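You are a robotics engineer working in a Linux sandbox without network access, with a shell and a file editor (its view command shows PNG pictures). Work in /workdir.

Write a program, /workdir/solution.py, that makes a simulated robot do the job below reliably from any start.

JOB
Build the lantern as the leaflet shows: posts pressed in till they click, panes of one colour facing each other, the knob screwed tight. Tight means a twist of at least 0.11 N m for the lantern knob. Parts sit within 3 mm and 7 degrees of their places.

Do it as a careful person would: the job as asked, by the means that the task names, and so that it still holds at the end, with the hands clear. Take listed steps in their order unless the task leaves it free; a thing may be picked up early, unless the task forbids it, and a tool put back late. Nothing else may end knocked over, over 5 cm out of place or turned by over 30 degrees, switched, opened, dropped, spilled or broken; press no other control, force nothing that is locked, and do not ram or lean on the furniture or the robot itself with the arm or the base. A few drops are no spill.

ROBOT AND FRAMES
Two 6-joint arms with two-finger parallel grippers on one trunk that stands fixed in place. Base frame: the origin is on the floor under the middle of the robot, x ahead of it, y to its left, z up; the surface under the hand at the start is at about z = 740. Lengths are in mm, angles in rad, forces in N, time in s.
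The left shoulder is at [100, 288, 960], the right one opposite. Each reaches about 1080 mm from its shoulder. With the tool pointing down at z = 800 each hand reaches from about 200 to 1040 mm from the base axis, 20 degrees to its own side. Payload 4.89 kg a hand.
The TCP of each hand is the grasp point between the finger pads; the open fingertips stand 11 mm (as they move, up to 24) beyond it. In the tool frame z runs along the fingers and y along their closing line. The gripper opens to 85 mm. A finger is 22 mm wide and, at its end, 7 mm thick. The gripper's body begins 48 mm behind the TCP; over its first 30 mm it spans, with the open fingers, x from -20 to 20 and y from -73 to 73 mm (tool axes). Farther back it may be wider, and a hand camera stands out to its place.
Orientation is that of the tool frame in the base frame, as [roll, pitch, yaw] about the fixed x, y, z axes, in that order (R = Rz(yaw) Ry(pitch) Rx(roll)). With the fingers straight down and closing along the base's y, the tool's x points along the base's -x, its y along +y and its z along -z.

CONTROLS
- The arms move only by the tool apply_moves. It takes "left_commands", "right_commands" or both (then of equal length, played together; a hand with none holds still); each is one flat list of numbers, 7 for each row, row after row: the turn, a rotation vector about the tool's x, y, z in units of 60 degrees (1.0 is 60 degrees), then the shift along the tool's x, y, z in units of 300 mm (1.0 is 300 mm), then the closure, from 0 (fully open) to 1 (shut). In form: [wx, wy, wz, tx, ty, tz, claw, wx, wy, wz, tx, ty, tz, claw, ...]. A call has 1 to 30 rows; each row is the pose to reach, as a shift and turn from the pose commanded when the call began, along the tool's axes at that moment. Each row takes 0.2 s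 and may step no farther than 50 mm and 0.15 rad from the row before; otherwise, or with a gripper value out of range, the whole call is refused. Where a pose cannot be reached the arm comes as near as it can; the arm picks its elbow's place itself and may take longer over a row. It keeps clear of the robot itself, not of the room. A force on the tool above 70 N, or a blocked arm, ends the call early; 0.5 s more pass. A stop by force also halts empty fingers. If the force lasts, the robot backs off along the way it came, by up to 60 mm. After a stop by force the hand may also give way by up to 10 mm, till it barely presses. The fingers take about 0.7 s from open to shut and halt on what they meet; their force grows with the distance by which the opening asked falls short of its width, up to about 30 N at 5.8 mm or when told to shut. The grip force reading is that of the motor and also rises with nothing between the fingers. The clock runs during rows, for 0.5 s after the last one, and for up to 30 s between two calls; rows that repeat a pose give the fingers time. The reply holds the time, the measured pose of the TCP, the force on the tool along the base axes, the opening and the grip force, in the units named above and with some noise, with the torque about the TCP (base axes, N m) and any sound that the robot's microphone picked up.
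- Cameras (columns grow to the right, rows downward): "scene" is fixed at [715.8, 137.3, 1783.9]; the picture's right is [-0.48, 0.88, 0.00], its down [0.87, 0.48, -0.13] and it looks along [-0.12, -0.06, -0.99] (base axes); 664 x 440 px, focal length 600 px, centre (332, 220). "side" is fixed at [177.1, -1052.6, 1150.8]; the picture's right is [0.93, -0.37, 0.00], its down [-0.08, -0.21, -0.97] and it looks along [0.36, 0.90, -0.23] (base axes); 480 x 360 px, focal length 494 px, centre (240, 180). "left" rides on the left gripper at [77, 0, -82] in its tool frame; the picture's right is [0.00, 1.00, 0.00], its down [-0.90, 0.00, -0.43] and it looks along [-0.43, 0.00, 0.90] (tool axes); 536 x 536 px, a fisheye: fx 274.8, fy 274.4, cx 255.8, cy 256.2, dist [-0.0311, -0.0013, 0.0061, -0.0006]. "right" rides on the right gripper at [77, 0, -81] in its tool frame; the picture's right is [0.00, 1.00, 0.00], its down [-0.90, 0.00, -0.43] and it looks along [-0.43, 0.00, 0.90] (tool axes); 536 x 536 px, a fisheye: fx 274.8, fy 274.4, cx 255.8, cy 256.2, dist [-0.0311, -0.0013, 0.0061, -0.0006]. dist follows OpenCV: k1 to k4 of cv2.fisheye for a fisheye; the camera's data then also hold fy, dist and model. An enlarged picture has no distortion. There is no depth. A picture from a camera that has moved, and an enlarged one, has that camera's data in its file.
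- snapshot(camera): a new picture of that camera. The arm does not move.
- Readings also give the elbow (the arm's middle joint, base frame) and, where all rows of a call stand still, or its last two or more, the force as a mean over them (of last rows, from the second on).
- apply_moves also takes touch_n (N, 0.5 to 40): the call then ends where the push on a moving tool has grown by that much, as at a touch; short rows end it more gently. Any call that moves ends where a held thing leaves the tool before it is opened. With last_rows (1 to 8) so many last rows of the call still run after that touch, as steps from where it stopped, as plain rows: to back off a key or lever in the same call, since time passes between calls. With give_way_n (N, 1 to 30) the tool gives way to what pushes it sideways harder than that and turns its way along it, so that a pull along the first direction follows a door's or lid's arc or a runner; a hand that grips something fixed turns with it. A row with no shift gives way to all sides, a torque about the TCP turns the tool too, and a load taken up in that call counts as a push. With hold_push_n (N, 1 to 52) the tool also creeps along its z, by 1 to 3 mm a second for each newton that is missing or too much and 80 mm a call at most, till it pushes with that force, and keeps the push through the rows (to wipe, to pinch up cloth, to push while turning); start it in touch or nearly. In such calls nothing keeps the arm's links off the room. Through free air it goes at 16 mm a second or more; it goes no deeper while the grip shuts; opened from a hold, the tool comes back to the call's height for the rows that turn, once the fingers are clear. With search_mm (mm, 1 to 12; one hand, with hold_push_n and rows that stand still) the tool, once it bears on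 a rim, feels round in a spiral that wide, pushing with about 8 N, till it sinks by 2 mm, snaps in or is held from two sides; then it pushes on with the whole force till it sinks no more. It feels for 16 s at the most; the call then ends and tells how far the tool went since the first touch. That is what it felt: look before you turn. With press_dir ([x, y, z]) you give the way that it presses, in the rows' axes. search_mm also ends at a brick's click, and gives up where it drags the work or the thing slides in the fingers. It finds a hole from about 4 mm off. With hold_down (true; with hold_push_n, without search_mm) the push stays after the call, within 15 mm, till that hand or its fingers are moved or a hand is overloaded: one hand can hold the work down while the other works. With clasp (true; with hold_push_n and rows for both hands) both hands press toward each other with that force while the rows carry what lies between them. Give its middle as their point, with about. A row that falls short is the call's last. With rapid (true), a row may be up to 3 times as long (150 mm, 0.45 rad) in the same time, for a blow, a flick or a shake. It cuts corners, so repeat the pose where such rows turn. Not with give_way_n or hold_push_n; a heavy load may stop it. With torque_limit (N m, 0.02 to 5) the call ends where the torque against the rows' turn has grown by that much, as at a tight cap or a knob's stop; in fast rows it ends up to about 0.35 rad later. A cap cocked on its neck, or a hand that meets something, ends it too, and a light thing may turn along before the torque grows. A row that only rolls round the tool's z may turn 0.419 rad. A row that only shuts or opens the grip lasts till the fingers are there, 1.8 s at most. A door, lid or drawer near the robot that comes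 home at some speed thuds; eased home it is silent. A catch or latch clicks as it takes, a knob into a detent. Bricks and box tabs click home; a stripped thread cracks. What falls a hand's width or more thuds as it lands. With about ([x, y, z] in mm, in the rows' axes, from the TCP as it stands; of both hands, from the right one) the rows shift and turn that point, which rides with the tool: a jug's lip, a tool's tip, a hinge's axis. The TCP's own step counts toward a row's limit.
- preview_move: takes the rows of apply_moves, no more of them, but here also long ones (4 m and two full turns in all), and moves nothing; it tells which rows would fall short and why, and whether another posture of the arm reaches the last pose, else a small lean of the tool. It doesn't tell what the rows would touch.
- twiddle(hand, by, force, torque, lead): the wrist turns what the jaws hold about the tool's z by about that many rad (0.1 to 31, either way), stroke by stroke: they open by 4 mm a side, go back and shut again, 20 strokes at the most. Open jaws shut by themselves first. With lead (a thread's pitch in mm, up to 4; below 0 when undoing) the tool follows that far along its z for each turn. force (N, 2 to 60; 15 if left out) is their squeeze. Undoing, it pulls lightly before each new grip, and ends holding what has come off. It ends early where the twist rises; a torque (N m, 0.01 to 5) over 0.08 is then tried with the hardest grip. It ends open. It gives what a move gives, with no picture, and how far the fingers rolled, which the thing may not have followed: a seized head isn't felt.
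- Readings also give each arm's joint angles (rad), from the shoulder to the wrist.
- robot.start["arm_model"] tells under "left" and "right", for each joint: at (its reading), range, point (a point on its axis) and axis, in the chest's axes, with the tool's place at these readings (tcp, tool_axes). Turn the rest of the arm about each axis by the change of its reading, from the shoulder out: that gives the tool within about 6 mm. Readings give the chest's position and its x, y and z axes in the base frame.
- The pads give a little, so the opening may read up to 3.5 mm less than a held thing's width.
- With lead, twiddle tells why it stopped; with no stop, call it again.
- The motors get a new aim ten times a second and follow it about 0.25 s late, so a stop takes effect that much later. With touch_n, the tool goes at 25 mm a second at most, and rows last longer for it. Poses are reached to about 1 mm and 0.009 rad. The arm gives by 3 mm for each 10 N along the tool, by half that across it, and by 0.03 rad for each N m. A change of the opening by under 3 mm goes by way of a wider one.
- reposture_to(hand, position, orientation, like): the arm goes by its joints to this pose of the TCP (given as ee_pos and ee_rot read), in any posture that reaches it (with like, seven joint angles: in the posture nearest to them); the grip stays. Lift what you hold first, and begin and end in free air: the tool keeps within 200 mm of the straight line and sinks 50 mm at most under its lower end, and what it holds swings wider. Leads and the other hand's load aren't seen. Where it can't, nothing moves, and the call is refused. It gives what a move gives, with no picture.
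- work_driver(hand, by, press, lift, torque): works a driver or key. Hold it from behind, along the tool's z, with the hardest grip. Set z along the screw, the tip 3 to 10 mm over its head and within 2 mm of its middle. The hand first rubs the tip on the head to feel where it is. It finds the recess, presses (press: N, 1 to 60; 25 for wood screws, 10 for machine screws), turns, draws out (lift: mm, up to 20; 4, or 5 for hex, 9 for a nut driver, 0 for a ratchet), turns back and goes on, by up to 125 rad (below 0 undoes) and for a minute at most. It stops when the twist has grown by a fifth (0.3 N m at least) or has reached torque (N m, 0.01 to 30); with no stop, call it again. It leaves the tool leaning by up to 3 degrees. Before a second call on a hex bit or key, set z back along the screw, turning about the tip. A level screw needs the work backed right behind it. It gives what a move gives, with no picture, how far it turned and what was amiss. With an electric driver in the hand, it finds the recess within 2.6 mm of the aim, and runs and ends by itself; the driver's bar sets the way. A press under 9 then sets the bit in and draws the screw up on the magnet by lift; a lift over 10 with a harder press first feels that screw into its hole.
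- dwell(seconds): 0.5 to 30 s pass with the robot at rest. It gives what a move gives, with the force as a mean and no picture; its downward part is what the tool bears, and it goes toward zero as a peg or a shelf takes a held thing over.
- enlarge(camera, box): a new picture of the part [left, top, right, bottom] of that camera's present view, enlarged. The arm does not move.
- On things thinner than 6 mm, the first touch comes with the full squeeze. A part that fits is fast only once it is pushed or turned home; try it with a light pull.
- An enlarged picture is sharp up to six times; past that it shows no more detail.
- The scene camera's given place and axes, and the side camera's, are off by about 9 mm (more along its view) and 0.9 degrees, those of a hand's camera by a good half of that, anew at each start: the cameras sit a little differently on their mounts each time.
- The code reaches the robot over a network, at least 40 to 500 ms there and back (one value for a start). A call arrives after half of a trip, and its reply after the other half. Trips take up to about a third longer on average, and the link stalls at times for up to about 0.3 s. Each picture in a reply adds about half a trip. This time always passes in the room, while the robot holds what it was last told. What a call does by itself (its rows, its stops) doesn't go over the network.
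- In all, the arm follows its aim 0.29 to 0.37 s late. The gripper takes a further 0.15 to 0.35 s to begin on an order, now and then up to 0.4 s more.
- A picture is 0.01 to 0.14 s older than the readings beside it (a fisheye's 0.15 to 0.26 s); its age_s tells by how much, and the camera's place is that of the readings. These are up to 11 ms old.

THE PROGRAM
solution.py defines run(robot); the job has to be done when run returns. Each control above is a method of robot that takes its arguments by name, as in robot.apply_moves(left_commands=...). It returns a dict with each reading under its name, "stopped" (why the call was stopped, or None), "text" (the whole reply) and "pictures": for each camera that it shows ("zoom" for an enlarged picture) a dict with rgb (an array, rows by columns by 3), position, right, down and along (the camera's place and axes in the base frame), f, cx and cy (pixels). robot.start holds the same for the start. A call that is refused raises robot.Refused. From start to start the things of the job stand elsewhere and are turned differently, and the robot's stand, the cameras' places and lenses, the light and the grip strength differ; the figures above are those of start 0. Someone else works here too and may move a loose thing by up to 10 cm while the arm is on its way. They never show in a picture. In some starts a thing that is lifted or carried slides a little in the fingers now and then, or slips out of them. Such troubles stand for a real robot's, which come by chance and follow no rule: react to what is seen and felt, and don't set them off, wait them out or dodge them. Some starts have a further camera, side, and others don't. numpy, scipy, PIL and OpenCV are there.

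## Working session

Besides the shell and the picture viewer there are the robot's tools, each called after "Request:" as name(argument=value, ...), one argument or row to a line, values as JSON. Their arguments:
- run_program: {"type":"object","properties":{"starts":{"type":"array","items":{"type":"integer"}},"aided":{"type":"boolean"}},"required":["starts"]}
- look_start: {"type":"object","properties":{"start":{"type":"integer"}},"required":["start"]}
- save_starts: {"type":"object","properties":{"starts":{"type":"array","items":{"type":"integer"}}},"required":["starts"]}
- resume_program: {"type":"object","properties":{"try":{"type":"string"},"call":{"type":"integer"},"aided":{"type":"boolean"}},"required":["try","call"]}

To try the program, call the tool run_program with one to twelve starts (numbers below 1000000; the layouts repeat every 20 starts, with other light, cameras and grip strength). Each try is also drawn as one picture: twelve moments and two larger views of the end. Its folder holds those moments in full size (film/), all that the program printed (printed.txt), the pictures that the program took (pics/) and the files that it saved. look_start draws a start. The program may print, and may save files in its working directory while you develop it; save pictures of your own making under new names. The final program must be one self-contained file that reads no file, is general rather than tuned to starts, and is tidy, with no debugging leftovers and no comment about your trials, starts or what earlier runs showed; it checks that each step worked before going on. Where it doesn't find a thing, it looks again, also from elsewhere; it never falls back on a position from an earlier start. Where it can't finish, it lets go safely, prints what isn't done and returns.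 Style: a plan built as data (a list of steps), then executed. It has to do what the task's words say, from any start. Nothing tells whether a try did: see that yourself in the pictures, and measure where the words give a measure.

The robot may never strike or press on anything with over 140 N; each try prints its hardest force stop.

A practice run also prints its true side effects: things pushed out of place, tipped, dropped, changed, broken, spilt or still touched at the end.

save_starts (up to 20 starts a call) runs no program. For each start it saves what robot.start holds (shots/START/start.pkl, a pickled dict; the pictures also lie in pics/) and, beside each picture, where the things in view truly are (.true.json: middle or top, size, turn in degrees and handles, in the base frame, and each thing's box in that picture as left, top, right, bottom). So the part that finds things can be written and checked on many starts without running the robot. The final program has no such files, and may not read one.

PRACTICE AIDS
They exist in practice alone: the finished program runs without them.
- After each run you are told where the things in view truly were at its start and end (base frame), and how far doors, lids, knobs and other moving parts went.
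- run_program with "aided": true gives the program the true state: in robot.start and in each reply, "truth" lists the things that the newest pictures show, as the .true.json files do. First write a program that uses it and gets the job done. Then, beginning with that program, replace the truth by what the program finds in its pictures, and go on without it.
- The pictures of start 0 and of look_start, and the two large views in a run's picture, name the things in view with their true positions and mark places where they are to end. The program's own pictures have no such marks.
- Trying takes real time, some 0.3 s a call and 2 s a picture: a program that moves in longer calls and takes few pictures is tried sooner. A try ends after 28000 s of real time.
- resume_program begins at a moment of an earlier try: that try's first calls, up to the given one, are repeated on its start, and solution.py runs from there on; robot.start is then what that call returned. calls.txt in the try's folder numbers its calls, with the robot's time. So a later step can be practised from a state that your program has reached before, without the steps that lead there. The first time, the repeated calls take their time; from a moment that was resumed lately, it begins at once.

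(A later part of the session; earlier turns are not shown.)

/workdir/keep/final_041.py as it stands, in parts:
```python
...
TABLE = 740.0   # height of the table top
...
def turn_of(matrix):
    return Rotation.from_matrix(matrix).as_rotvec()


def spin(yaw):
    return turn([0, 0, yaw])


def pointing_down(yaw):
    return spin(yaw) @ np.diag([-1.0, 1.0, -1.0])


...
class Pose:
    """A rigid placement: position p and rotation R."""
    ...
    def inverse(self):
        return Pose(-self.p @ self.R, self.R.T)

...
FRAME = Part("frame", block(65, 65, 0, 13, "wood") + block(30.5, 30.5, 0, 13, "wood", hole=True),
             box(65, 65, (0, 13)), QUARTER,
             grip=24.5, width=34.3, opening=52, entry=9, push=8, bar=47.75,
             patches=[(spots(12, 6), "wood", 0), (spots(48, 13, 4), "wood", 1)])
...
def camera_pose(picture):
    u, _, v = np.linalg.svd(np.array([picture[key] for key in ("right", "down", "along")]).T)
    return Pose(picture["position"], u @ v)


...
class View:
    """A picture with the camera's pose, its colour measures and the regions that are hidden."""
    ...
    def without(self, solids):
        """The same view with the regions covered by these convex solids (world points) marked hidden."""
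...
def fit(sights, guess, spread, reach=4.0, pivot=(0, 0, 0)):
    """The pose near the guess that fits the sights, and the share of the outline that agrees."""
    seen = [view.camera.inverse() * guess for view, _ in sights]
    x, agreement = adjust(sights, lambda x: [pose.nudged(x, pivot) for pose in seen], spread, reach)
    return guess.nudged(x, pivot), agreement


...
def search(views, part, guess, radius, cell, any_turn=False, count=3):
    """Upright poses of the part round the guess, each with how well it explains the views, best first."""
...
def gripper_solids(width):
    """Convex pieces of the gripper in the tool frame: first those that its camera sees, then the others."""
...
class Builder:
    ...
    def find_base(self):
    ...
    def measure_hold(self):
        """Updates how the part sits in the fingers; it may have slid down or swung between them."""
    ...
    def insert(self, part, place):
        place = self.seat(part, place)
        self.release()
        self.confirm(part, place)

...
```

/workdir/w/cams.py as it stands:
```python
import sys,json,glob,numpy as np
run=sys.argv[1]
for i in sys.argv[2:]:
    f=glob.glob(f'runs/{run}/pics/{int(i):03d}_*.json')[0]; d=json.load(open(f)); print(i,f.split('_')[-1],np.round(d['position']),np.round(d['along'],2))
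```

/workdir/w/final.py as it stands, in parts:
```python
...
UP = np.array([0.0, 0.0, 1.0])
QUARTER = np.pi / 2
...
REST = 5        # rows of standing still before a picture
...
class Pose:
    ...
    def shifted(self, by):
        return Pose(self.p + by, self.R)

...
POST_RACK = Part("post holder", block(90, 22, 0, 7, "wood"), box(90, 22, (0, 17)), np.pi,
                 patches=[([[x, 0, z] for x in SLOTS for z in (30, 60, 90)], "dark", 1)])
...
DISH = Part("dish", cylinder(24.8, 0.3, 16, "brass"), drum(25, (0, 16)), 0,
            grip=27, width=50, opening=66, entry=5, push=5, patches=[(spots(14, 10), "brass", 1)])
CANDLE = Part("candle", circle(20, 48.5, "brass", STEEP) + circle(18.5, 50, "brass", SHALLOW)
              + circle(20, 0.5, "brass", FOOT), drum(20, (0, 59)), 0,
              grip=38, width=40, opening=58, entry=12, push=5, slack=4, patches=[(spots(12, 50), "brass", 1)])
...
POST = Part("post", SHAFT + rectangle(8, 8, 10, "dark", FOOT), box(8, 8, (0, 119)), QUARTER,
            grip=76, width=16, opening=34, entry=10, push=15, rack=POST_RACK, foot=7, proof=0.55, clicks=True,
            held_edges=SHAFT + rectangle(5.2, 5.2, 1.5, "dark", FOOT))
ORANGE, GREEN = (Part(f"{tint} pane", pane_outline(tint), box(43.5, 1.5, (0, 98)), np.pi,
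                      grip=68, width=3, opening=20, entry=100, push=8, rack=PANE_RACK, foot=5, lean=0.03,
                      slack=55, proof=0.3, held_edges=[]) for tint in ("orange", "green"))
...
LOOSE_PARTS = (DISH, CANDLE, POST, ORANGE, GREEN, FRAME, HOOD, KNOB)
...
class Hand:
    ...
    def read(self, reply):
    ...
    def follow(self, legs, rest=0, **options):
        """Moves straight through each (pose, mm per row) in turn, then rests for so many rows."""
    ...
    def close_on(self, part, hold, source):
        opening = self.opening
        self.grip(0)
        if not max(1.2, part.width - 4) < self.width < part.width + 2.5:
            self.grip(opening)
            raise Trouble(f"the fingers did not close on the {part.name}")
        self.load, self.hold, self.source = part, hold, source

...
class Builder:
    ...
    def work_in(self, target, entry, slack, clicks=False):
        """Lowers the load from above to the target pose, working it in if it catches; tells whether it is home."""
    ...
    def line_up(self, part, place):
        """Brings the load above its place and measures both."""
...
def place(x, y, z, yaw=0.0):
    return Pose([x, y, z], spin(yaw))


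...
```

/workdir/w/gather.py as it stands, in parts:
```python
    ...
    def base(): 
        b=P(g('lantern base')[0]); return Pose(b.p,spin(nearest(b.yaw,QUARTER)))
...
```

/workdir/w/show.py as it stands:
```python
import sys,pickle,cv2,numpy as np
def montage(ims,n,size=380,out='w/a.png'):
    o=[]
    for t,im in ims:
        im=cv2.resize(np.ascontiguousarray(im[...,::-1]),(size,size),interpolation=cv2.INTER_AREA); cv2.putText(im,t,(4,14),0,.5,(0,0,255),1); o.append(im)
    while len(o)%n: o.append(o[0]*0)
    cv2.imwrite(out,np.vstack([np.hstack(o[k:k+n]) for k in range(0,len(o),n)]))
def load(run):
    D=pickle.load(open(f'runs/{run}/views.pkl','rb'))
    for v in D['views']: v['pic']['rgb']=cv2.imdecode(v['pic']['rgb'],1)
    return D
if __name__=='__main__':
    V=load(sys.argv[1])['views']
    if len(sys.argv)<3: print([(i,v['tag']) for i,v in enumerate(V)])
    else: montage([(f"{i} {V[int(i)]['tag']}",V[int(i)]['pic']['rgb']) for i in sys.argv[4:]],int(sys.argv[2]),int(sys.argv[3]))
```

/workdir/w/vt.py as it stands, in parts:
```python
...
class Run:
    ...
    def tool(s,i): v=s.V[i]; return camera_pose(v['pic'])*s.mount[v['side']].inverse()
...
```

```bash
cd /workdir && for s in 122 126 131; do echo $s; python3 w/cams.py 041_start$s $(ls runs/041_start$s/pics | grep png | sed -n 5,26p | cut -c1-3 | uniq); done; cat runs/041_start122/pics/322_zoom.json; cat w/vt.py | head -40
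```

```text
122
003 right.json [ 403.  -70. 1150.] [ 0.43  0.   -0.9 ]
004 right.json [ 403.  -70. 1150.] [ 0.43  0.   -0.9 ]
007 zoom.json [ 652.   35. 1138.] [ 0.43  0.   -0.9 ]
009 zoom.json [ 629.  -85. 1047.] [ 0.43  0.   -0.9 ]
012 zoom.json [ 648.    7. 1037.] [ 0.11  0.41 -0.9 ]
013 zoom.json [ 648.    7. 1037.] [ 0.11  0.41 -0.9 ]
015 zoom.json [ 618.   35. 1007.] [ 0.43  0.   -0.9 ]
018 zoom.json [ 649.   56. 1067.] [ 0.12 -0.41 -0.9 ]
019 zoom.json [ 649.   56. 1067.] [ 0.12 -0.41 -0.9 ]
023 zoom.json [ 664.   35. 1137.] [ 0.43  0.   -0.9 ]
025 zoom.json [ 641.  157. 1048.] [ 0.43  0.   -0.9 ]
028 zoom.json [ 660.   63. 1039.] [ 0.12 -0.41 -0.9 ]
029 zoom.json [ 660.   63. 1039.] [ 0.12 -0.41 -0.9 ]
031 zoom.json [ 632.   35. 1008.] [ 0.43  0.   -0.9 ]
032 zoom.json [ 632.   35. 1008.] [ 0.43  0.   -0.9 ]
035 zoom.json [ 662.   15. 1068.] [ 0.12  0.41 -0.9 ]
036 zoom.json [ 662.   15. 1068.] [ 0.12  0.41 -0.9 ]
039 left.json [ 404.   70. 1152.] [ 0.43 -0.   -0.9 ]
041 left.json [ 602.  241. 1152.] [ 0.43 -0.   -0.9 ]
042 left.json [ 602.  241. 1152.] [ 0.43 -0.   -0.9 ]
046 right.json [ 403.  -69. 1151.] [ 0.43 -0.   -0.9 ]
049 right.json [ 603. -240. 1150.] [ 0.43 -0.   -0.9 ]
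126
003 right.json [ 405.  -69. 1152.] [ 0.43 -0.   -0.9 ]
006 zoom.json [ 648.  -57. 1135.] [ 0.43 -0.   -0.9 ]
008 zoom.json [ 625. -178. 1048.] [ 0.43 -0.   -0.9 ]
009 zoom.json [ 625. -178. 1048.] [ 0.43 -0.   -0.9 ]
012 zoom.json [ 645.  -85. 1036.] [ 0.12  0.41 -0.9 ]
013 zoom.json [ 645.  -85. 1036.] [ 0.12  0.41 -0.9 ]
015 zoom.json [ 615.  -58. 1006.] [ 0.43 -0.   -0.9 ]
016 zoom.json [ 615.  -58. 1006.] [ 0.43 -0.   -0.9 ]
019 zoom.json [ 644.  -36. 1066.] [ 0.12 -0.41 -0.9 ]
020 zoom.json [ 644.  -36. 1066.] [ 0.12 -0.41 -0.9 ]
024 zoom.json [ 651.  -54. 1138.] [ 0.43 -0.   -0.9 ]
025 zoom.json [ 651.  -54. 1138.] [ 0.43 -0.   -0.9 ]
028 zoom.json [ 628.   65. 1048.] [ 0.43 -0.   -0.9 ]
030 zoom.json [ 646.  -27. 1039.] [ 0.11 -0.41 -0.9 ]
031 zoom.json [ 646.  -27. 1039.] [ 0.11 -0.41 -0.9 ]
034 zoom.json [ 617.  -55. 1008.] [ 0.43 -0.   -0.9 ]
036 zoom.json [ 648.  -76. 1068.] [ 0.12  0.41 -0.9 ]
037 zoom.json [ 648.  -76. 1068.] [ 0.12  0.41 -0.9 ]
040 left.json [ 403.   69. 1152.] [ 0.43 -0.   -0.9 ]
042 left.json [ 603.  241. 1150.] [ 0.43 -0.   -0.9 ]
043 left.json [ 603.  241. 1150.] [ 0.43 -0.   -0.9 ]
047 right.json [ 404.  -70. 1150.] [ 0.43  0.   -0.9 ]
131
003 right.json [ 404.  -71. 1153.] [ 0.43  0.   -0.9 ]
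004 right.json [ 404.  -71. 1153.] [ 0.43  0.   -0.9 ]
007 zoom.json [ 642.   45. 1137.] [ 0.43  0.   -0.9 ]
008 zoom.json [ 642.   45. 1137.] [ 0.43  0.   -0.9 ]
011 zoom.json [ 620.  -74. 1047.] [ 0.43  0.   -0.9 ]
012 zoom.json [ 620.  -74. 1047.] [ 0.43  0.   -0.9 ]
015 zoom.json [ 639.   18. 1036.] [ 0.12  0.41 -0.9 ]
016 zoom.json [ 639.   18. 1036.] [ 0.12  0.41 -0.9 ]
019 zoom.json [ 610.   46. 1006.] [ 0.43  0.   -0.9 ]
022 zoom.json [ 641.   66. 1066.] [ 0.12 -0.42 -0.9 ]
023 zoom.json [ 641.   66. 1066.] [ 0.12 -0.42 -0.9 ]
027 zoom.json [ 650.   44. 1138.] [ 0.43 -0.   -0.9 ]
028 zoom.json [ 650.   44. 1138.] [ 0.43  0.   -0.9 ]
030 zoom.json [ 626.  164. 1050.] [ 0.43  0.   -0.9 ]
033 zoom.json [ 645.   72. 1038.] [ 0.11 -0.42 -0.9 ]
036 zoom.json [ 617.   44. 1008.] [ 0.43 -0.   -0.9 ]
037 zoom.json [ 617.   44. 1008.] [ 0.43 -0.   -0.9 ]
040 zoom.json [ 647.   23. 1069.] [ 0.12  0.41 -0.9 ]
041 zoom.json [ 647.   23. 1069.] [ 0.12  0.41 -0.9 ]
044 left.json [ 403.   69. 1153.] [ 0.43  0.   -0.9 ]
045 left.json [ 403.   69. 1153.] [ 0.43  0.   -0.9 ]
047 left.json [ 604.  238. 1152.] [ 0.43  0.   -0.9 ]
{"position": [582.2, 74.4, 970.2], "right": [-0.1554, 0.9875, -0.0267], "down": [0.8861, 0.1513, 0.4381], "along": [0.4366, 0.0444, -0.8986], "f": 314.8, "cx": 453.5, "cy": 218.3, "age_s": 0.232}# offline test bench
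import sys,pickle,time; sys.path.insert(0,'w')
exec(''.join(open(f'src/{n}.py').read() for n in('a_geometry','b_models','c_vision')))
from show import load,montage
np.set_printoptions(linewidth=200,precision=2,suppress=True)
BASE=rectangle(64.9,64.9,25.7,'wood',(-1,.12))+cylinder(29,25.7,31,'dark')
M=dict(dish=cylinder(25,0,16,'brass'),candle=cylinder(20,0,48.5,'brass'),knob=cylinder(13.4,12,24,'brass'),
 post=uprights(8,8,12,106,'dark')+rectangle(8,8,10,'dark',FOOT)+pin(110,119),orange=pane_edges('orange'),green=pane_edges('green'),
 frame=block(65,65,0,13,'wood')+block(30.5,30.5,0,13,'wood',True),hood=block(42,42,8,11,'dark')+pin(46,58))
N=dict(dish='candle dish',candle='beeswax candle',knob='lantern knob',post='lantern post',orange='orange pane',green='green pane',frame='lantern frame',hood='lantern hood')
def tp(t): return Pose([*t['centre'][:2],t['foot_top_z'][0]],spin(np.radians(t['yaw'])))
def gripper_solids(w):
    tip=24-(57.15-np.sqrt(57.15**2-(w/2-5)**2)); out=[box(20,20,(-70,-47))]
    for s in(-1,1):
        out.append(box(12,(s*(w/2-.5),s*(w/2+10)),(tip+1,tip-40)))
        out.append(np.r_[box(15,(s*(w/2+2),s*(w/2+26)),(tip-36,tip-50)),box(21,(s*5,s*68),(-60,-80))])
    return out
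def white_of(pic):
    v=View(pic,camera_pose(pic),1.0); im,seen=v.flat(v.rgb,np.arange(330,760,8.),np.arange(-450,450,8.),740)
    c=im[seen>0]; c=c[c.sum(1)>np.median(c.sum(1))*.8]; return np.median(c,0)
class Run:
    def __init__(s,name):
        s.D=load(name); s.V=s.D['views']; s.white={}; s.corr={}; s.mount={}
        for v in s.V:
            if v['tag']=='start': s.white[v['side']]=white_of(v['pic']); s.mount[v['side']]=Pose(v['p'],v['R']).inverse()*camera_pose(v['pic'])
        for side in s.white:
            s.corr[side]=Pose(); I=[i for i,v in enumerate(s.V) if v['tag']=='calib' and v['side']==side]
            views=[s.view(i) for i in I]; b=s.truth(I[0],'lantern base')[0]
            b,_=fit(views[0],BASE,candidates(views[0],BASE,b.p,30,b.yaw+np.arange(-3,4)*.03,1.5,1)[0],[9,9,0,0,0,.1])
            x,q=adjust(views,BASE,lambda x:[v.camera.nudged(x[:6]).inverse()*b.nudged(x[6:]) for v in views],[6,6,8,.015,.015,.015,15,15,.1,0,0,.05],16)
            s.corr[side]=Pose().nudged(x[:6]); b=b.nudged(x[6:]); s.table=b.p[2]
            print(name,side,'white',s.white[side],'corr',x[:3],np.degrees(x[3:6]),'base',b.p,round(np.degrees(b.yaw),2),'q',round(q,2),'true',s.truth(I[0],'lantern base')[0].p)
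    def tool(s,i): v=s.V[i]; return camera_pose(v['pic'])*s.mount[v['side']].inverse()
    def view(s,i):
        v=s.V[i]; w=View(v['pic'],camera_pose(v['pic'])*s.corr[v['side']],s.white[v['side']]); T=s.tool(i)
        return w.without([T(c) for c in gripper_solids(v['width'])])
    def truth(s,i,n): return [tp(t) for t in s.V[i]['truth'] if t['name']==n]
def draw(view,edges,pose,reach=1.5):
    im=view.lens['rgb'].copy(); im[view.clear==0]=im[view.clear==0]//2+np.array([0,0,90],np.uint8); im=cv2.resize(im,None,fx=2,fy=2)
    c=view.camera.inverse()*pose; m=match(view,edges,c,reach)
```

```bash
cd /workdir && cat > w/replay.py <<'EOF'
import sys,glob,json,pickle,importlib.util
sys.path.insert(0,'w')
import numpy as np,cv2
from show import montage
np.set_printoptions(precision=2,suppress=True,linewidth=200)
def module(path):
    spec=importlib.util.spec_from_file_location('sol',path); m=importlib.util.module_from_spec(spec); sys.modules['sol']=m; spec.loader.exec_module(m); return m
class Rep:
    def __init__(s,M,run,start,side='right'):
        s.M,s.run=M,run
        class R: pass
        R.start=pickle.load(open(f'shots/{start}/start.pkl','rb'))
        s.B=M.Builder(R); s.h=s.B.hands[side=='right']; s.B.hand=s.h
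        s.B.travel=lambda *a,**k:None; s.B.use=lambda h:h
        s.h.look=s.look; s.queue=[]
        s.all=sorted(int(f.split('/')[-1].split('_')[0]) for f in glob.glob(f'runs/{run}/pics/*.png'))
        s.last=[i for i in sorted(set(s.all)) if i>0 and not (i+1 in s.all and np.linalg.norm(np.subtract(s.pic(i,0)['position'],s.pic(i+1,0)['position']))<1.5)]
    def pic(s,i,rgb=1):
        f=glob.glob(f'runs/{s.run}/pics/{i:03d}_*.png')[0]; d=json.load(open(f[:-3]+'json'))
        if rgb: d['rgb']=cv2.imread(f)[...,::-1]
        return d
    def at(s,i): s.h.tool=s.M.camera_pose(s.pic(i,0))*s.h.mount.inverse(); s.queue=[i]
    def look(s,points=None):
        M,h=s.M,s.h; p=s.pic(s.queue.pop(0)); c=M.camera_pose(p); h.tool=c*h.mount.inverse()
        s.view=M.View(p,c*h.correction,h.white).without([h.tool(x) for x in M.gripper_solids(h.width)[0]]); return s.view
    def calibrate(s):
        s.queue=s.last[:1]; s.B.lookout=lambda *a:s.look(); s.B.hands=[s.h,s.h]; s.B.find_base()
        s.queue=s.last[1:6]; s.B.calibrate(s.h); print('corr',s.h.correction.p,np.degrees(s.M.turn_of(s.h.correction.R)),'base',s.B.base.p,np.degrees(s.B.base.yaw))
    def rel(s,h): return f"[{h.p[0]:.2f} {h.p[1]:.2f} {h.p[2]:.1f} r{np.degrees(s.M.turn_of(h.R@s.M.pointing_down(0))).round(1)}]"
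EOF
cat > w/t56.py <<'EOF'
import sys; sys.path.insert(0,'w')
from replay import *
M=module('keep/final_041.py'); from sol import *
r=Rep(M,'041_start122',122); r.calibrate(); h=r.h; B=r.B
h.width=52; r.at(307); v=r.look()
pose,q=search([v],FRAME,Pose([752,-195,TABLE],spin(np.radians(-116+90))),20,1.0)[0]; print(pose.p,np.degrees(pose.yaw),q)
r.at(311); v=r.look()
pose,q=fit([(v,FRAME.edges)],pose,[1,1,0,0,0,.005],2.5)
hold=h.tool.inverse()*pose; print(h.tool.p,r.rel(hold),q); hold.p[1]=h.sign*FRAME.bar; hold.R=pointing_down(0)
h.load,h.hold,h.width=FRAME,hold,33.5
of=M.fit
def f2(*a,**k):
    p,q=of(*a,**k); L.append((q,r.rel(h.tool.inverse()*p))); return p,q
M.fit=f2
for i in (317,323,328,338,344,349,359,365,370):
    L=[]; r.at(i); B.measure_hold(); w=h.tool*h.hold
    print(i,'tool',h.tool.p,np.degrees(turn_of(h.tool.R@pointing_down(0))).round(1),'hold',r.rel(h.hold),'frame',w.p,np.degrees(turn_of(w.R)).round(1),'q',np.round([l[0] for l in L],2))
EOF
python3 w/t56.py
```

```text
corr [-0.54  3.63 -9.8 ] [-0.47 -0.33 -0.06] base [668.16  36.09 740.  ] 8.924033034316714
[ 751.82 -193.59  740.  ] -26.32003493323436 0.7846366603777337
[ 773.18 -150.45  764.24] [-1.12 -48.09 24.5 r[-0.3 -0.1 -0.1]] 0.6576093121317955
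317 tool [659.    82.51 949.28] [-0.2 -0.2  9.2] hold [0.02 -47.31 23.6 r[-1.7  0.3  0.1]] frame [666.64  35.74 925.86] [1.5 0.2 9.1] q [0.69 0.67 0.49]
323 tool [659.5   83.9  890.55] [-1.6 -0.6  9. ] hold [0.39 -47.37 22.9 r[-2.6  0.5 -0. ]] frame [666.79  36.46 868.96] [0.9 0.1 9. ] q [0.79 0.8  0.79]
328 tool [659.6   84.02 890.26] [-1.6 -0.7  9. ] hold [0.55 -47.30 22.8 r[-3.4  0.7  0. ]] frame [666.74  36.63 868.76] [1.8 0.3 9. ] q [0.8  0.81 0.81]
338 tool [658.86  85.92 945.36] [-3.2 -1.   9. ] hold [0.76 -47.37 22.1 r[-4.4  0.6  0.1]] frame [665.95  37.87 926.  ] [ 1.1 -0.1  8.9] q [0.82 0.82 0.82]
344 tool [659.72  85.58 890.4 ] [-4.3 -0.7  8.9] hold [0.66 -47.29 22.6 r[-4.   0.5  0.1]] frame [666.71  37.23 871.45] [-0.3  0.2  8.8] q [0.81 0.81 0.81]
349 tool [659.75  85.71 889.83] [-4.2 -0.8  8.9] hold [0.90 -47.33 21.2 r[-3.8  0.8  0. ]] frame [666.56  37.4  872.19] [-0.5  0.3  8.9] q [0.81 0.68 0.69]
359 tool [661.    85.51 942.77] [-3.9 -1.1  8.5] hold [1.38 -47.48 19.4 r[-4.3  1.   0.1]] frame [667.03  37.16 926.65] [0.3 0.3 8.4] q [0.86 0.86 0.34]
365 tool [662.16  86.77 895.09] [-4.3 -1.2  8.4] hold [1.28 -47.43 20.0 r[-3.8  1.1  0.1]] frame [668.35  38.34 878.77] [-0.6  0.2  8.4] q [0.82 0.82 0.82]
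370 tool [662.02  86.78 887.54] [-4.1 -1.3  8.1] hold [1.52 -47.42 19.7 r[-3.6  1.2  0.3]] frame [667.71  38.36 871.36] [-0.6  0.1  7.9] q [0.83 0.83 0.31]
```

```bash
cd /workdir && grep -l "does not go into" runs/0[23]*/printed.txt runs/04*/printed.txt | while read f; do echo $f $(grep "does not go into" $f | sort | uniq -c); done; diff keep/final_035.py keep/final_041.py | head -150
```

```text
runs/030_start10/printed.txt 2 stand the candle in the dish: the candle does not go into its place
runs/035_start118/printed.txt 1 slide in the second orange pane, facing it: the orange pane does not go into its place
runs/041_start122/printed.txt 4 lay the frame on the posts: the frame does not go into its place
runs/041_start126/printed.txt 1 lay the frame on the posts: the frame does not go into its place
runs/041_start131/printed.txt 2 lay the frame on the posts: the frame does not go into its place
258a259
>     likeness: float = 0.45   # the share of its outline that must show for it to count as standing upright
313c314,315
<             grip=32.5, width=27, opening=45, entry=2, push=4, slack=1.5, patches=[(spots(7, 20), "brass", 1)])
---
>             grip=32.5, width=27, opening=45, entry=2, push=4, slack=1.5, likeness=0.62,
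>             patches=[(spots(7, 20), "brass", 1)])
339,342c341,345
<     KNOB: Tumble(silhouette(drum(13.7, (13, 24)), "brass") + silhouette(drum(9.2, (0, 10)), "brass")
<                  + silhouette(drum(3.2, (0, 0.5)), "dark"), [(box(4, 4, (5, 22)), "brass", 1)],
<                  [(0, 0, 14), (0, 1.57, 13.5), (0, 3.14, 14)], [(5, 19, 0.8), (0, 18, 1.57), (5, 10, 2.36)],
<                  [(43, 0, 0)], [DISH, CANDLE]),
---
>     KNOB: Tumble(silhouette(np.r_[drum(13.7, (13, 24)), drum(9, [28])], "brass")
>                  + silhouette(drum(9.2, (0, 10)), "brass") + silhouette(drum(3.2, (0, 0.5)), "dark"),
>                  [(box(4, 4, (5, 22)), "brass", 1)],
>                  [(0, 0, 14), (0, 1.24, 12), (0, 1.57, 13.5), (0, 2.74, 16), (0, 3.14, 14)],
>                  [(0, 18, 0), (3, 18, 0.4), (5, 19, 0.8), (0, 18, 1.57), (5, 10, 2.36)], [(43, 0, 0)], [DISH, CANDLE]),
626,627c629,630
<     def play(self, poses, **options):
<         """Runs one call through the poses and keeps track of the commanded pose, to which rows refer."""
---
>     def commands(self, poses):
>         """The poses as rows of a call; they refer to the commanded pose."""
631a635,643
>         return {f"{self.side}_commands": [float(v) for v in rows]}
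> 
>     def reaches(self, goals):
>         """Whether the arm could go straight through these poses in turn."""
>         poses = [pose for leg in zip([self.aim, *goals], goals) for pose in waypoints(*leg, 999)[::-8][::-1]]
>         return "fall short" not in self.robot.preview_move(**self.commands(poses))["text"]
> 
>     def play(self, poses, **options):
>         """Runs one call through the poses and keeps track of the commanded pose."""
633c645
<         self.read(self.robot.apply_moves(**{f"{self.side}_commands": [float(v) for v in rows]}, **options))
---
>         self.read(self.robot.apply_moves(**self.commands(poses), **options))
886c898
<     def survey(self, kinds=KINDS, index=0, ruled_out=()):
---
>     def survey(self, kinds=KINDS, index=0):
893,897c905,906
<             taken = [filling(part, pose) for part, pose in self.things() if kind not in (part, part.rack)]
<             taken = np.concatenate(taken + [[pose.p] for pose in ruled_out])
<             found = [(pose, score * (1 if np.hypot(*(taken - pose.p)[:, :2].T).min() > 10 else 0.3))
<                      for pose, score in self.scan(views, kind)]
<             pose, score = max(found, key=lambda result: result[1])
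---
>             pose = next((pose for pose, score in self.suspects(views, kind)[:3]
>                          if score > 0.5 or score > 0.1 and self.shows_up_close(kind, pose)), None)
899,900c908,909
<                 self.sightings[part] = [] if score < 0.15 else self.slots(views, part, pose) if part.rack else [pose]
<             if kind not in LOOSE_PARTS and score >= 0.15:
---
>                 self.sightings[part] = [] if not pose else self.slots(views, part, pose) if part.rack else [pose]
>             if pose and kind not in LOOSE_PARTS:
903a913,929
>     def suspects(self, views, kind):
>         """The distinct places where such a thing may be, with their scores; those of other things count less."""
>         taken = np.concatenate([filling(part, pose) for part, pose in self.things() if kind not in (part, part.rack)])
>         found = []
>         for pose, score in self.scan(views, kind):
>             if all(apart(pose.p, other.p) > 18 for other, _ in found):
>                 found.append((pose, score * (1 if np.hypot(*(taken - pose.p)[:, :2].T).min() > 10 else 0.3)))
>         return sorted(found, key=lambda result: -result[1])
> 
>     def shows_up_close(self, kind, guess):
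>         """Whether an enlarged picture from a safe height shows such a thing near the guess."""
>         hand = self.hand_for(guess.p)
>         above = Pose([np.clip(guess.p[0], 400, 680), np.clip(guess.p[1], -400, 400), TABLE + 330], pointing_down(0))
>         self.travel(hand.within_reach(above), REST)
>         score = search([hand.look(surroundings(kind, guess, 22))], kind, guess, 20, 1.0)[0][1]
>         return score > (0.55 if kind in LOOSE_PARTS else 0.2)  # a holder scores less once it is half empty
> 
994c1020
<             if agreement > 0.45:
---
>             if agreement > part.likeness:
1007d1032
<         ruled_out = []
1017d1041
<                 ruled_out += [] if part.rack else [guess]
1019c1043
<                 self.survey([part.rack or part], index, ruled_out)
---
>                 self.survey([part.rack or part], index)
1116,1118c1140,1142
<     def free_spot(self, here, room):
<         """A place on the table near this pose with that much room around it, or as much as there is."""
<         obstacles = np.unique(self.obstacles(here)[:, :2] // 4, axis=0) * 4 + 2
---
>     def free_spot(self, point, room):
>         """A place on the table near this point with that much room around it, or as much as there is."""
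>         obstacles = np.unique(self.obstacles()[:, :2] // 4, axis=0) * 4 + 2
1123c1147
<                    - 0.03 * apart(spot, here.p))[:2]
---
>                    - 0.03 * apart(spot, point))
1130,1131c1154,1155
<         here = self.hand.source
<         pose = Pose([*self.free_spot(here, 65), TABLE], here.R)
---
>         here, self.sightings[part] = self.hand.source, []
>         pose = Pose(self.free_spot(here.p, 65), here.R)
1263c1287
<     """Finds a part that has fallen over and stands it where it came from."""
---
>     """Finds a part that has fallen over and stands it at its home: its slot, or else a free place on the table."""
1323c1347
<             spot = [centre[0] + x, centre[1] + y, TABLE + height]
---
>             spot = [np.clip(centre[0] + x, 280, self.farthest), centre[1] + y, TABLE + height]
1336c1360
<         """Looks near where the part was last seen, then wider, then round the lantern."""
---
>         """Looks near where the part was last seen, then wider, then round the lantern, then all over the front."""
1339c1363
<         for centre in (self.last_seen, self.builder.base.p):
---
>         for centre in (self.last_seen, self.builder.base.p, *box([430], (-270, 0, 270), [TABLE])):
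1404c1428
<         """The poses in which the part, held like this, can be put back where it came from."""
---
>         """The poses in which the part, held like this, can be stood at its home."""
1411c1435
<         best = np.inf, None, None
---
>         hand, ways = self.builder.hand, []
1413,1419c1437,1447
<             for target in targets(pick):
<                 tool = target.shifted(spare) * pick.hold.inverse()
<                 swing = abs(tool.yaw - pick.closing.yaw)
<                 cost = pick.cost + self.cost(tool, self.part.opening, self.obstacles) + 0.3 * swing
<                 if cost < best[0] and all(map(self.in_bounds, waypoints(pick.closing, tool, 50))):
<                     best = cost, pick, target
<         return best
---
>             before = pick.entering * Pose([0, 0, -APPROACH])
>             if hand.reaches([before.shifted(150 * UP), before, pick.entering, pick.closing]):
>                 for target in targets(pick):
>                     tool = target.shifted(spare) * pick.hold.inverse()
>                     cost = self.cost(tool, self.part.opening, self.obstacles) + 0.3 * abs(tool.yaw - pick.closing.yaw)
>                     ways.append((pick.cost + cost, pick, target, tool))
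>         for cost, pick, target, tool in sorted(ways, key=lambda way: way[0]):
>             if (cost < np.inf and all(map(self.in_bounds, waypoints(pick.closing, tool, 50)))
>                     and hand.reaches([pick.closing.shifted(150 * UP), tool.shifted(150 * UP), tool])):
>                 return cost, pick, target
>         return np.inf, None, None
1443c1471
```

```bash
cd /workdir && for d in runs/03[1-5]_* runs/041_*; do echo -n "$(basename $d):$(wc -l < $d/calls.txt) "; done; echo; ls runs | cut -c1-3 | uniq -c | tr '\n' ' '; nproc
```

```text
031_start84:365 031_start85:348 031_start86:365 031_start87:544 031_start88:370 031_start89:355 031_start90:336 031_start91:344 031_start92:362 031_start93:377 031_start94:354 031_start95:360 032_start100:363 032_start101:361 032_start102:371 032_start103:332 032_start104:354 032_start105:376 032_start106:363 032_start107:366 032_start96:366 032_start97:352 032_start98:369 032_start99:636 033_start99:153 034_start43:226 034_start62:256 034_start87:224 034_start99:175 035_start108:354 035_start109:338 035_start110:331 035_start111:353 035_start112:647 035_start113:357 035_start114:352 035_start115:335 035_start116:351 035_start117:375 035_start118:665 035_start119:463 041_start120:356 041_start121:364 041_start122:943 041_start123:363 041_start124:331 041_start125:382 041_start126:523 041_start127:361 041_start128:349 041_start129:364 041_start130:375 041_start131:629 
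      1 002       1 003       1 004       1 005       2 006      12 007       2 008       1 009       1 010       2 011       2 012       9 013       9 014       2 015       8 016       1 017       1 018      12 019      12 020      10 021      12 022       4 023       6 024       6 025       6 026       1 027       6 028       6 029       6 030      12 031      12 032       1 033       4 034      12 035       1 036       4 037       6 038       6 039       4 040      12 041 2
```

Request:
save_starts(
  starts=[120,121,123,124,125,127,128,129,130,108,109,110,111,112,113,114,115,116,117,119],
)

```text
shots/120: start.pkl, pics/000_scene.true.json, pics/000_right.true.json, pics/000_left.true.json, pics/000_side.true.json
shots/121: start.pkl, pics/000_scene.true.json, pics/000_right.true.json, pics/000_left.true.json, pics/000_side.true.json
shots/123: start.pkl, pics/000_scene.true.json, pics/000_right.true.json, pics/000_left.true.json, pics/000_side.true.json
shots/124: start.pkl, pics/000_scene.true.json, pics/000_right.true.json, pics/000_left.true.json, pics/000_side.true.json
shots/125: start.pkl, pics/000_scene.true.json, pics/000_right.true.json, pics/000_left.true.json, pics/000_side.true.json
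shots/127: start.pkl, pics/000_scene.true.json, pics/000_right.true.json, pics/000_left.true.json, pics/000_side.true.json
shots/128: start.pkl, pics/000_scene.true.json, pics/000_right.true.json, pics/000_left.true.json, pics/000_side.true.json
shots/129: start.pkl, pics/000_scene.true.json, pics/000_right.true.json, pics/000_left.true.json, pics/000_side.true.json
shots/130: start.pkl, pics/000_scene.true.json, pics/000_right.true.json, pics/000_left.true.json, pics/000_side.true.json
shots/108: start.pkl, pics/000_scene.true.json, pics/000_right.true.json, pics/000_left.true.json, pics/000_side.true.json
shots/109: start.pkl, pics/000_scene.true.json, pics/000_right.true.json, pics/000_left.true.json, pics/000_side.true.json
shots/110: start.pkl, pics/000_scene.true.json, pics/000_right.true.json, pics/000_left.true.json, pics/000_side.true.json
shots/111: start.pkl, pics/000_scene.true.json, pics/000_right.true.json, pics/000_left.true.json, pics/000_side.true.json
shots/112: start.pkl, pics/000_scene.true.json, pics/000_right.true.json, pics/000_left.true.json, pics/000_side.true.json
shots/113: start.pkl, pics/000_scene.true.json, pics/000_right.true.json, pics/000_left.true.json, pics/000_side.true.json
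shots/114: start.pkl, pics/000_scene.true.json, pics/000_right.true.json, pics/000_left.true.json, pics/000_side.true.json
shots/115: start.pkl, pics/000_scene.true.json, pics/000_right.true.json, pics/000_left.true.json, pics/000_side.true.json
shots/116: start.pkl, pics/000_scene.true.json, pics/000_right.true.json, pics/000_left.true.json, pics/000_side.true.json
shots/117: start.pkl, pics/000_scene.true.json, pics/000_right.true.json, pics/000_left.true.json, pics/000_side.true.json
shots/119: start.pkl, pics/000_scene.true.json, pics/000_right.true.json, pics/000_left.true.json, pics/000_side.true.json
```

```bash
cd /workdir && cat > w/t57.py <<'EOF'
import sys; sys.path.insert(0,'w')
from replay import *
M=module('keep/final_041.py'); from sol import *
for run in sys.argv[1:]:
    s=int(run.split('start')[1]); r=Rep(M,run,s)
    P={i:r.pic(i,0) for i in r.last}
    print(run,[(i,*np.round(P[i]['position']).astype(int).tolist()) for i in r.last if i>290][:40])
EOF
python3 w/t57.py 041_start126 041_start131; python3 - <<'EOF'
import json
d=json.load(open('/workdir/shots/122/pics/000_scene.true.json'))
print(type(d)); print([t for t in (d if isinstance(d,list) else d['things']) if 'frame' in t['name']])
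EOF
```

```text
041_start126 [(294, 649, 313, 895), (297, 574, -10, 1065), (306, 574, -10, 1055), (309, 411, 9, 949), (315, 413, 9, 845), (319, 581, -175, 1028), (321, 574, -10, 1027), (327, 575, -7, 971), (333, 575, -6, 971), (339, 581, -171, 1032), (341, 575, -4, 1028), (347, 575, -4, 971), (352, 574, -4, 970), (358, 581, -169, 1032), (361, 573, -3, 1025), (366, 576, 0, 976), (372, 576, 0, 970), (377, 584, -168, 1035), (379, 575, 1, 1024), (384, 575, 2, 970), (390, 576, 2, 969), (396, 584, -163, 1036), (398, 574, 2, 1022), (403, 576, 5, 975), (409, 575, 4, 968), (415, 580, -163, 1034), (417, 575, 2, 1022), (422, 575, 4, 967), (427, 575, 4, 967), (432, 411, 16, 886), (437, 410, 16, 843), (440, 409, 17, 885), (444, 410, 17, 843), (449, 411, 17, 885), (454, 410, 15, 843), (457, 411, 15, 885), (461, 410, 18, 843), (465, 410, 16, 885), (469, 412, 14, 843), (476, 414, 9, 948)]
041_start131 [(291, 675, 392, 1040), (297, 701, 406, 894), (300, 579, 90, 1066), (309, 577, 87, 1056), (312, 613, -144, 950), (317, 614, -145, 845), (322, 579, -78, 1030), (325, 577, 89, 1031), (331, 579, 93, 971), (336, 579, 93, 971), (343, 580, -70, 1033), (346, 577, 96, 1027), (352, 578, 95, 971), (357, 579, 95, 971), (363, 580, -69, 1034), (366, 578, 96, 1024), (372, 580, 96, 977), (378, 579, 96, 970), (384, 580, -67, 1033), (387, 577, 94, 1025), (393, 578, 97, 970), (399, 577, 97, 970), (405, 580, -68, 1035), (408, 576, 97, 1026), (414, 578, 100, 969), (419, 578, 100, 969), (425, 580, -66, 1034), (428, 576, 100, 1023), (434, 577, 99, 969), (439, 578, 100, 968), (445, 612, -140, 887), (453, 614, -145, 948), (459, 616, -145, 845), (463, 584, -71, 1029), (466, 580, 95, 1030), (472, 579, 98, 971), (477, 579, 98, 971), (484, 582, -66, 1033), (486, 577, 98, 1026), (491, 578, 100, 970)]
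<class 'dict'>
[{'name': 'lantern frame', 'centre': [752.0, -195.0, 746.0], 'size': [130.0, 130.0, 13.0], 'yaw': -116.0, 'tilt': 0, 'foot_top_z': [740.0, 753.0], 'box': [506, 246, 581, 317]}]
```

```bash
cd /workdir && cat > w/t58.py <<'EOF'
import sys; sys.path.insert(0,'w')
from replay import *
M=module('keep/final_041.py'); from sol import *
for run in sys.argv[1:]:
    s=int(run.split('start')[1]); r=Rep(M,run,s)
    P={i:np.array(r.pic(i,0)['position']) for i in r.last}
    # frame grasp: camera at 845, followed by two at ~1030
    k=[n for n,i in enumerate(r.last[:-4]) if abs(P[i][2]-845.5)<2 and 1020<P[r.last[n+1]][2]<1040 and 1020<P[r.last[n+2]][2]<1040 and i>200]
    if not k: print(run,'none'); continue
    k=k[0]; I=r.last[k-1:k+7]
    best=None
    for side in ('right','left'):
        r=Rep(M,run,s,side); h=r.h; B=r.B
        try:
            r.queue=r.last[:1]; B.lookout=lambda *a:r.look(); hs=B.hands; B.hands=[h,h]; 
            if side=='left': 
                r0=Rep(M,run,s); B.base=base
            else: B.find_base(); base=B.base
            r.queue=r.last[1:6] if side=='right' else r.last[6:11]; B.calibrate(h)
        except Exception as e: print(run,side,e); continue
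        r.at(I[1]); guess=h.tool*Pose([0,h.sign*FRAME.bar,24.5],pointing_down(0)); guess=Pose([*guess.p[:2],TABLE],spin(guess.yaw))
        h.width=52; v=r.look(); pose,q=fit([(v,FRAME.edges)],guess,[2,2,0,0,0,.02],3)
        if q>0.3: break
    hold=h.tool.inverse()*pose
    free,qf=fit([(v,FRAME.edges)],pose,[.4,.25,5,.02,.003,.004],3,pose.inverse()(h.tool.p))
    z0=h.tool.p[2]
    print(run,side,'corr',h.correction.p,np.degrees(turn_of(h.correction.R)),'q %.2f'%q,r.rel(hold),'free q %.2f'%qf,r.rel(h.tool.inverse()*free))
    hold.p[1]=h.sign*FRAME.bar; hold.R=pointing_down(0); h.load,h.hold,h.width=FRAME,hold,33.5
    for i in I[3:6]:
        if not 960<P[i][2]<1040: break
        r.at(i); B.measure_hold(); w=h.tool*h.hold
        print('   ',i,'rise %.1f'%(h.tool.p[2]-z0),'tool tilt %.1f'%np.degrees(np.pi-h.tool.tilt),'hold',r.rel(h.hold),'proud %.1f'%(w.p[2]-866),'tilt %.1f'%np.degrees(w.tilt))
        if P[i][2]>1000 and i!=I[3]: break
EOF
(python3 w/t58.py 041_start12{0,1,2,3,4,5} > w/o1.txt 2>&1 &  python3 w/t58.py 041_start12{6,7,8,9} 041_start13{0,1} > w/o2.txt 2>&1; wait); cat w/o1.txt w/o2.txt
```

```text
041_start120 right corr [ 2.62 -1.95  2.44] [ 0.51 -0.04 -0.43] q 0.51 [0.37 -49.14 24.8 r[-0.5 -0.1  0.2]] free q 0.75 [0.32 -48.96 25.8 r[-0.6  0.1  0.2]]
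    313 rise 183.9 tool tilt 0.2 hold [0.80 -48.68 32.6 r[-1.3  0.4  0. ]] proud 49.6 tilt 1.6
041_start121 right corr [-2.79  0.28  9.64] [ 0.63 -0.09  0.09] q 0.53 [0.17 -48.28 24.0 r[-0.1  0.3  0.4]] free q 0.76 [0.11 -48.03 24.9 r[-0.2  0.5  0.3]]
    314 rise 184.5 tool tilt 0.3 hold [0.27 -47.28 25.0 r[-0.6  0.5  0.1]] proud 57.3 tilt 1.0
041_start122 right corr [-0.54  3.63 -9.8 ] [-0.47 -0.33 -0.06] q 0.66 [0.31 -48.16 24.5 r[-0.3 -0.1  0. ]] free q 0.70 [0.36 -48.22 24.2 r[-1.1  0.1 -0. ]]
    317 rise 185.0 tool tilt 0.3 hold [0.25 -47.31 23.3 r[-1.9  0.2 -0. ]] proud 60.1 tilt 1.8
    323 rise 126.3 tool tilt 1.7 hold [0.45 -47.36 22.8 r[-2.7  0.5 -0.1]] proud 3.1 tilt 1.1
    328 rise 126.0 tool tilt 1.7 hold [0.58 -47.29 22.8 r[-3.4  0.7 -0. ]] proud 2.8 tilt 1.9
041_start123 left corr [ 1.9   2.25 -0.97] [-0.03  0.33  0.35] q 0.73 [1.09 47.33 24.5 r[0.2 0.1 0.1]] free q 0.77 [1.04 47.41 24.8 r[0.1 0.2 0.1]]
    334 rise 185.1 tool tilt 0.0 hold [0.84 48.24 24.9 r[0.  0.1 0.1]] proud 58.7 tilt 0.1
041_start124 none
041_start125 right corr [ 0.32  5.86 -2.15] [-0.52  0.14 -0.05] q 0.65 [0.68 -47.59 25.3 r[0.1 0.1 0.4]] free q 0.82 [0.60 -47.42 26.5 r[0.8 0.2 0.4]]
    324 rise 186.5 tool tilt 0.2 hold [0.32 -47.99 26.4 r[0.6 0.1 0.2]] proud 59.3 tilt 0.5
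041_start126 right corr [ 0.33  1.37 -2.25] [ 0.09  0.22 -0.35] q 0.69 [-0.05 -47.43 24.0 r[-0.1 -0.2  0.1]] free q 0.68 [0.01 -47.46 24.1 r[ 0.  -0.1  0.1]]
    321 rise 182.5 tool tilt 0.3 hold [0.26 -47.52 23.0 r[-1.2 -0.1  0. ]] proud 57.4 tilt 1.3
    327 rise 126.0 tool tilt 1.0 hold [-0.73 -47.73 22.8 r[-1.8 -0.2  0.1]] proud 2.0 tilt 0.7
    333 rise 125.9 tool tilt 1.0 hold [-0.93 -47.72 22.7 r[-2.  -0.3  0.1]] proud 2.0 tilt 1.0
041_start127 left corr [-6.58  3.76 -0.82] [-0.26 -0.09  0.2 ] q 0.64 [0.24 48.43 24.7 r[0.1 0.1 0.1]] free q 0.84 [0.13 48.37 26.2 r[-0.7  0.1  0.1]]
    319 rise 184.3 tool tilt 0.2 hold [0.93 48.28 25.3 r[0.1 0.1 0.1]] proud 57.5 tilt 0.3
041_start128 right corr [-1.48  5.34  4.77] [-0.44  0.37 -0.65] q 0.69 [0.16 -47.90 23.6 r[ 0.  -0.2 -0.1]] free q 0.79 [0.12 -48.16 24.1 r[ 0.2 -0.1  0.1]]
    313 rise 184.2 tool tilt 0.2 hold [-0.05 -47.48 24.4 r[-0.1  0.1  0.1]] proud 57.2 tilt 0.3
    319 rise 130.8 tool tilt 0.1 hold [-0.19 -47.47 24.2 r[-0.   0.2  0.2]] proud 4.1 tilt 0.3
041_start129 right corr [-1.3   2.84  9.35] [ 0.1   0.15 -0.26] q 0.68 [0.10 -48.10 24.3 r[ 0.2  0.  -0.2]] free q 0.79 [0.05 -48.20 24.8 r[ 0.3  0.  -0.2]]
    316 rise 183.8 tool tilt 0.2 hold [0.09 -47.72 25.1 r[-0.   0.4  0.1]] proud 57.2 tilt 0.2
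041_start130 right corr [ 4.52 -2.99 -1.89] [-0.03 -0.24  0.46] q 0.67 [0.37 -48.33 24.8 r[0.1 0.1 0.4]] free q 0.75 [0.01 -48.32 25.2 r[-0.1  0.1  0.3]]
    331 rise 184.6 tool tilt 0.2 hold [-0.31 -48.29 25.5 r[ 0.1 -0.  -0.1]] proud 58.1 tilt 0.3
041_start131 right corr [-0.57  4.13 -1.87] [ 0.02 -0.32 -0.04] q 0.75 [-0.84 -49.30 24.3 r[ 0.2 -0.1  0.4]] free q 0.83 [-0.87 -49.29 25.1 r[ 1.  -0.1  0.4]]
    325 rise 185.8 tool tilt 0.1 hold [-0.17 -47.10 23.3 r[-1.4  0.1  0.2]] proud 60.9 tilt 1.5
    331 rise 126.2 tool tilt 1.1 hold [-0.92 -47.18 22.9 r[-2.   0.1  0.1]] proud 2.8 tilt 0.9
    336 rise 125.9 tool tilt 1.3 hold [-0.89 -47.11 23.1 r[-2.5  0.2  0.1]] proud 2.4 tilt 1.1
```

```bash
cd /workdir && cat > w/m_frame.py <<'EOF'


def run(robot):
    np.set_printoptions(precision=2,suppress=True,linewidth=200)
    st=robot.start
    S0=SAVED
    class R:
        start=dict(st); Refused=robot.Refused
        def __getattr__(s,k):
            def f(**a):
                r=getattr(robot,k)(**a); T.update(r=r)
                if r.get('truth'): T['t']=r['truth']
                return r
            return f
    T={}
    h=Hand.__new__(Hand); h.robot=R(); h.side='right'; h.sign=-1; h.sounds=''; h.read(st)
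    h.aim,h.doubt,h.opening=h.tool,np.full(3,.5),52.0
    h.lens=S0['lens']; h.mount=Pose(*S0['mount']); h.correction=Pose(*S0['corr']); h.white=np.array(S0['white']); h.shoulder=np.array(S0['shoulder'])
    h.load=h.hold=h.source=None
    B=Builder.__new__(Builder); B.robot=h.robot; B.hands=[h,h]; B.hand=h; B.base=Pose([667,36,740],spin(np.radians(9)))
    B.built=[(DISH,place(0,0,26)),(CANDLE,place(0,0,30))]+[(POST,place(x,y,16)) for x in(48,-48) for y in (48,-48)]+[(ORANGE,place(48,0,26,QUARTER)),(ORANGE,place(-48,0,26,QUARTER)),(GREEN,place(0,48,26)),(GREEN,place(0,-48,26))]
    B.sightings={p:[] for p in LOOSE_PARTS}; B.homes={}; B.racks={POST_RACK:Pose([733,156,740])}; B.clutter=np.zeros((0,3))
    def rel(h): return f"[{h.p[0]:.2f} {h.p[1]:.2f} {h.p[2]:.1f} r{np.degrees(turn_of(h.R@pointing_down(0))).round(1)}]"
    def show(tag):
        r=h.robot.snapshot(camera='right'); t=[t for t in T.get('t',[]) if 'frame' in t['name']]
        w=h.tool*h.hold if h.hold else h.tool
        print(tag,'tool',h.tool.p,np.degrees(turn_of(h.tool.R@pointing_down(0))).round(1),'w',h.width,'F',r.get('right_wrist_force'),r.get('right_finger_force'),'hold',h.hold and rel(h.hold),'frame',w.p,np.degrees(turn_of(w.R)).round(1)[:2],'TRUE',[(t['centre'],t['tilt'],t['foot_top_z']) for t in t])
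    pose=Pose([751.82,-193.59,740],spin(np.radians(-26.32)))
    hold=h.tool.inverse()*pose; hold.p[1]=-FRAME.bar; hold.R=pointing_down(0)
    show('before'); h.close_on(FRAME,hold,pose); show('closed'); B.measure_hold(); show('measured')
    h.follow([(h.aim.shifted(20*UP),9.0)],REST); B.measure_hold(); show('lifted')
    pl=place(0,0,126)
    B.line_up(FRAME,pl); show('lined up')
    om=B.measure_hold
    def mh(): om(); show('   meas')
    B.measure_hold=mh
    print(B.work_in(B.base*pl,9,2.0)); show('after')
EOF
cat > w/t59.py <<'EOF'
import sys; sys.path.insert(0,'w')
from replay import *
M=module('keep/final_041.py')
r=Rep(M,'041_start122',122); r.calibrate(); h=r.h
lens={k:(np.asarray(v).tolist() if not isinstance(v,str) else v) for k,v in h.lens.items() if k!='rgb'}
open('w/saved122.py','w').write('\nSAVED='+repr(dict(lens=lens,mount=(h.mount.p.tolist(),h.mount.R.tolist()),corr=(h.correction.p.tolist(),h.correction.R.tolist()),white=h.white.tolist(),shoulder=h.shoulder.tolist()))+'\nSAVED["mount"]=(SAVED["mount"][0],np.array(SAVED["mount"][1])); SAVED["corr"]=(SAVED["corr"][0],np.array(SAVED["corr"][1]))\n')
EOF
python3 w/t59.py && cat w/final.py w/saved122.py w/m_frame.py > solution.py && python3 -c "import solution" && sed -n 268,278p runs/041_start122/calls.txt
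```

```text
corr [-0.54  3.63 -9.8 ] [-0.47 -0.33 -0.06] base [668.16  36.09 740.  ] 8.924033034316714
268 502.2 s enlarge
269 503.7 s apply_moves
270 506.7 s apply_moves
271 508.9 s apply_moves
272 509.0 s enlarge
273 511.2 s apply_moves
274 516.2 s apply_moves
275 516.3 s enlarge
276 519.6 s apply_moves
277 519.7 s enlarge
278 520.9 s apply_moves
```

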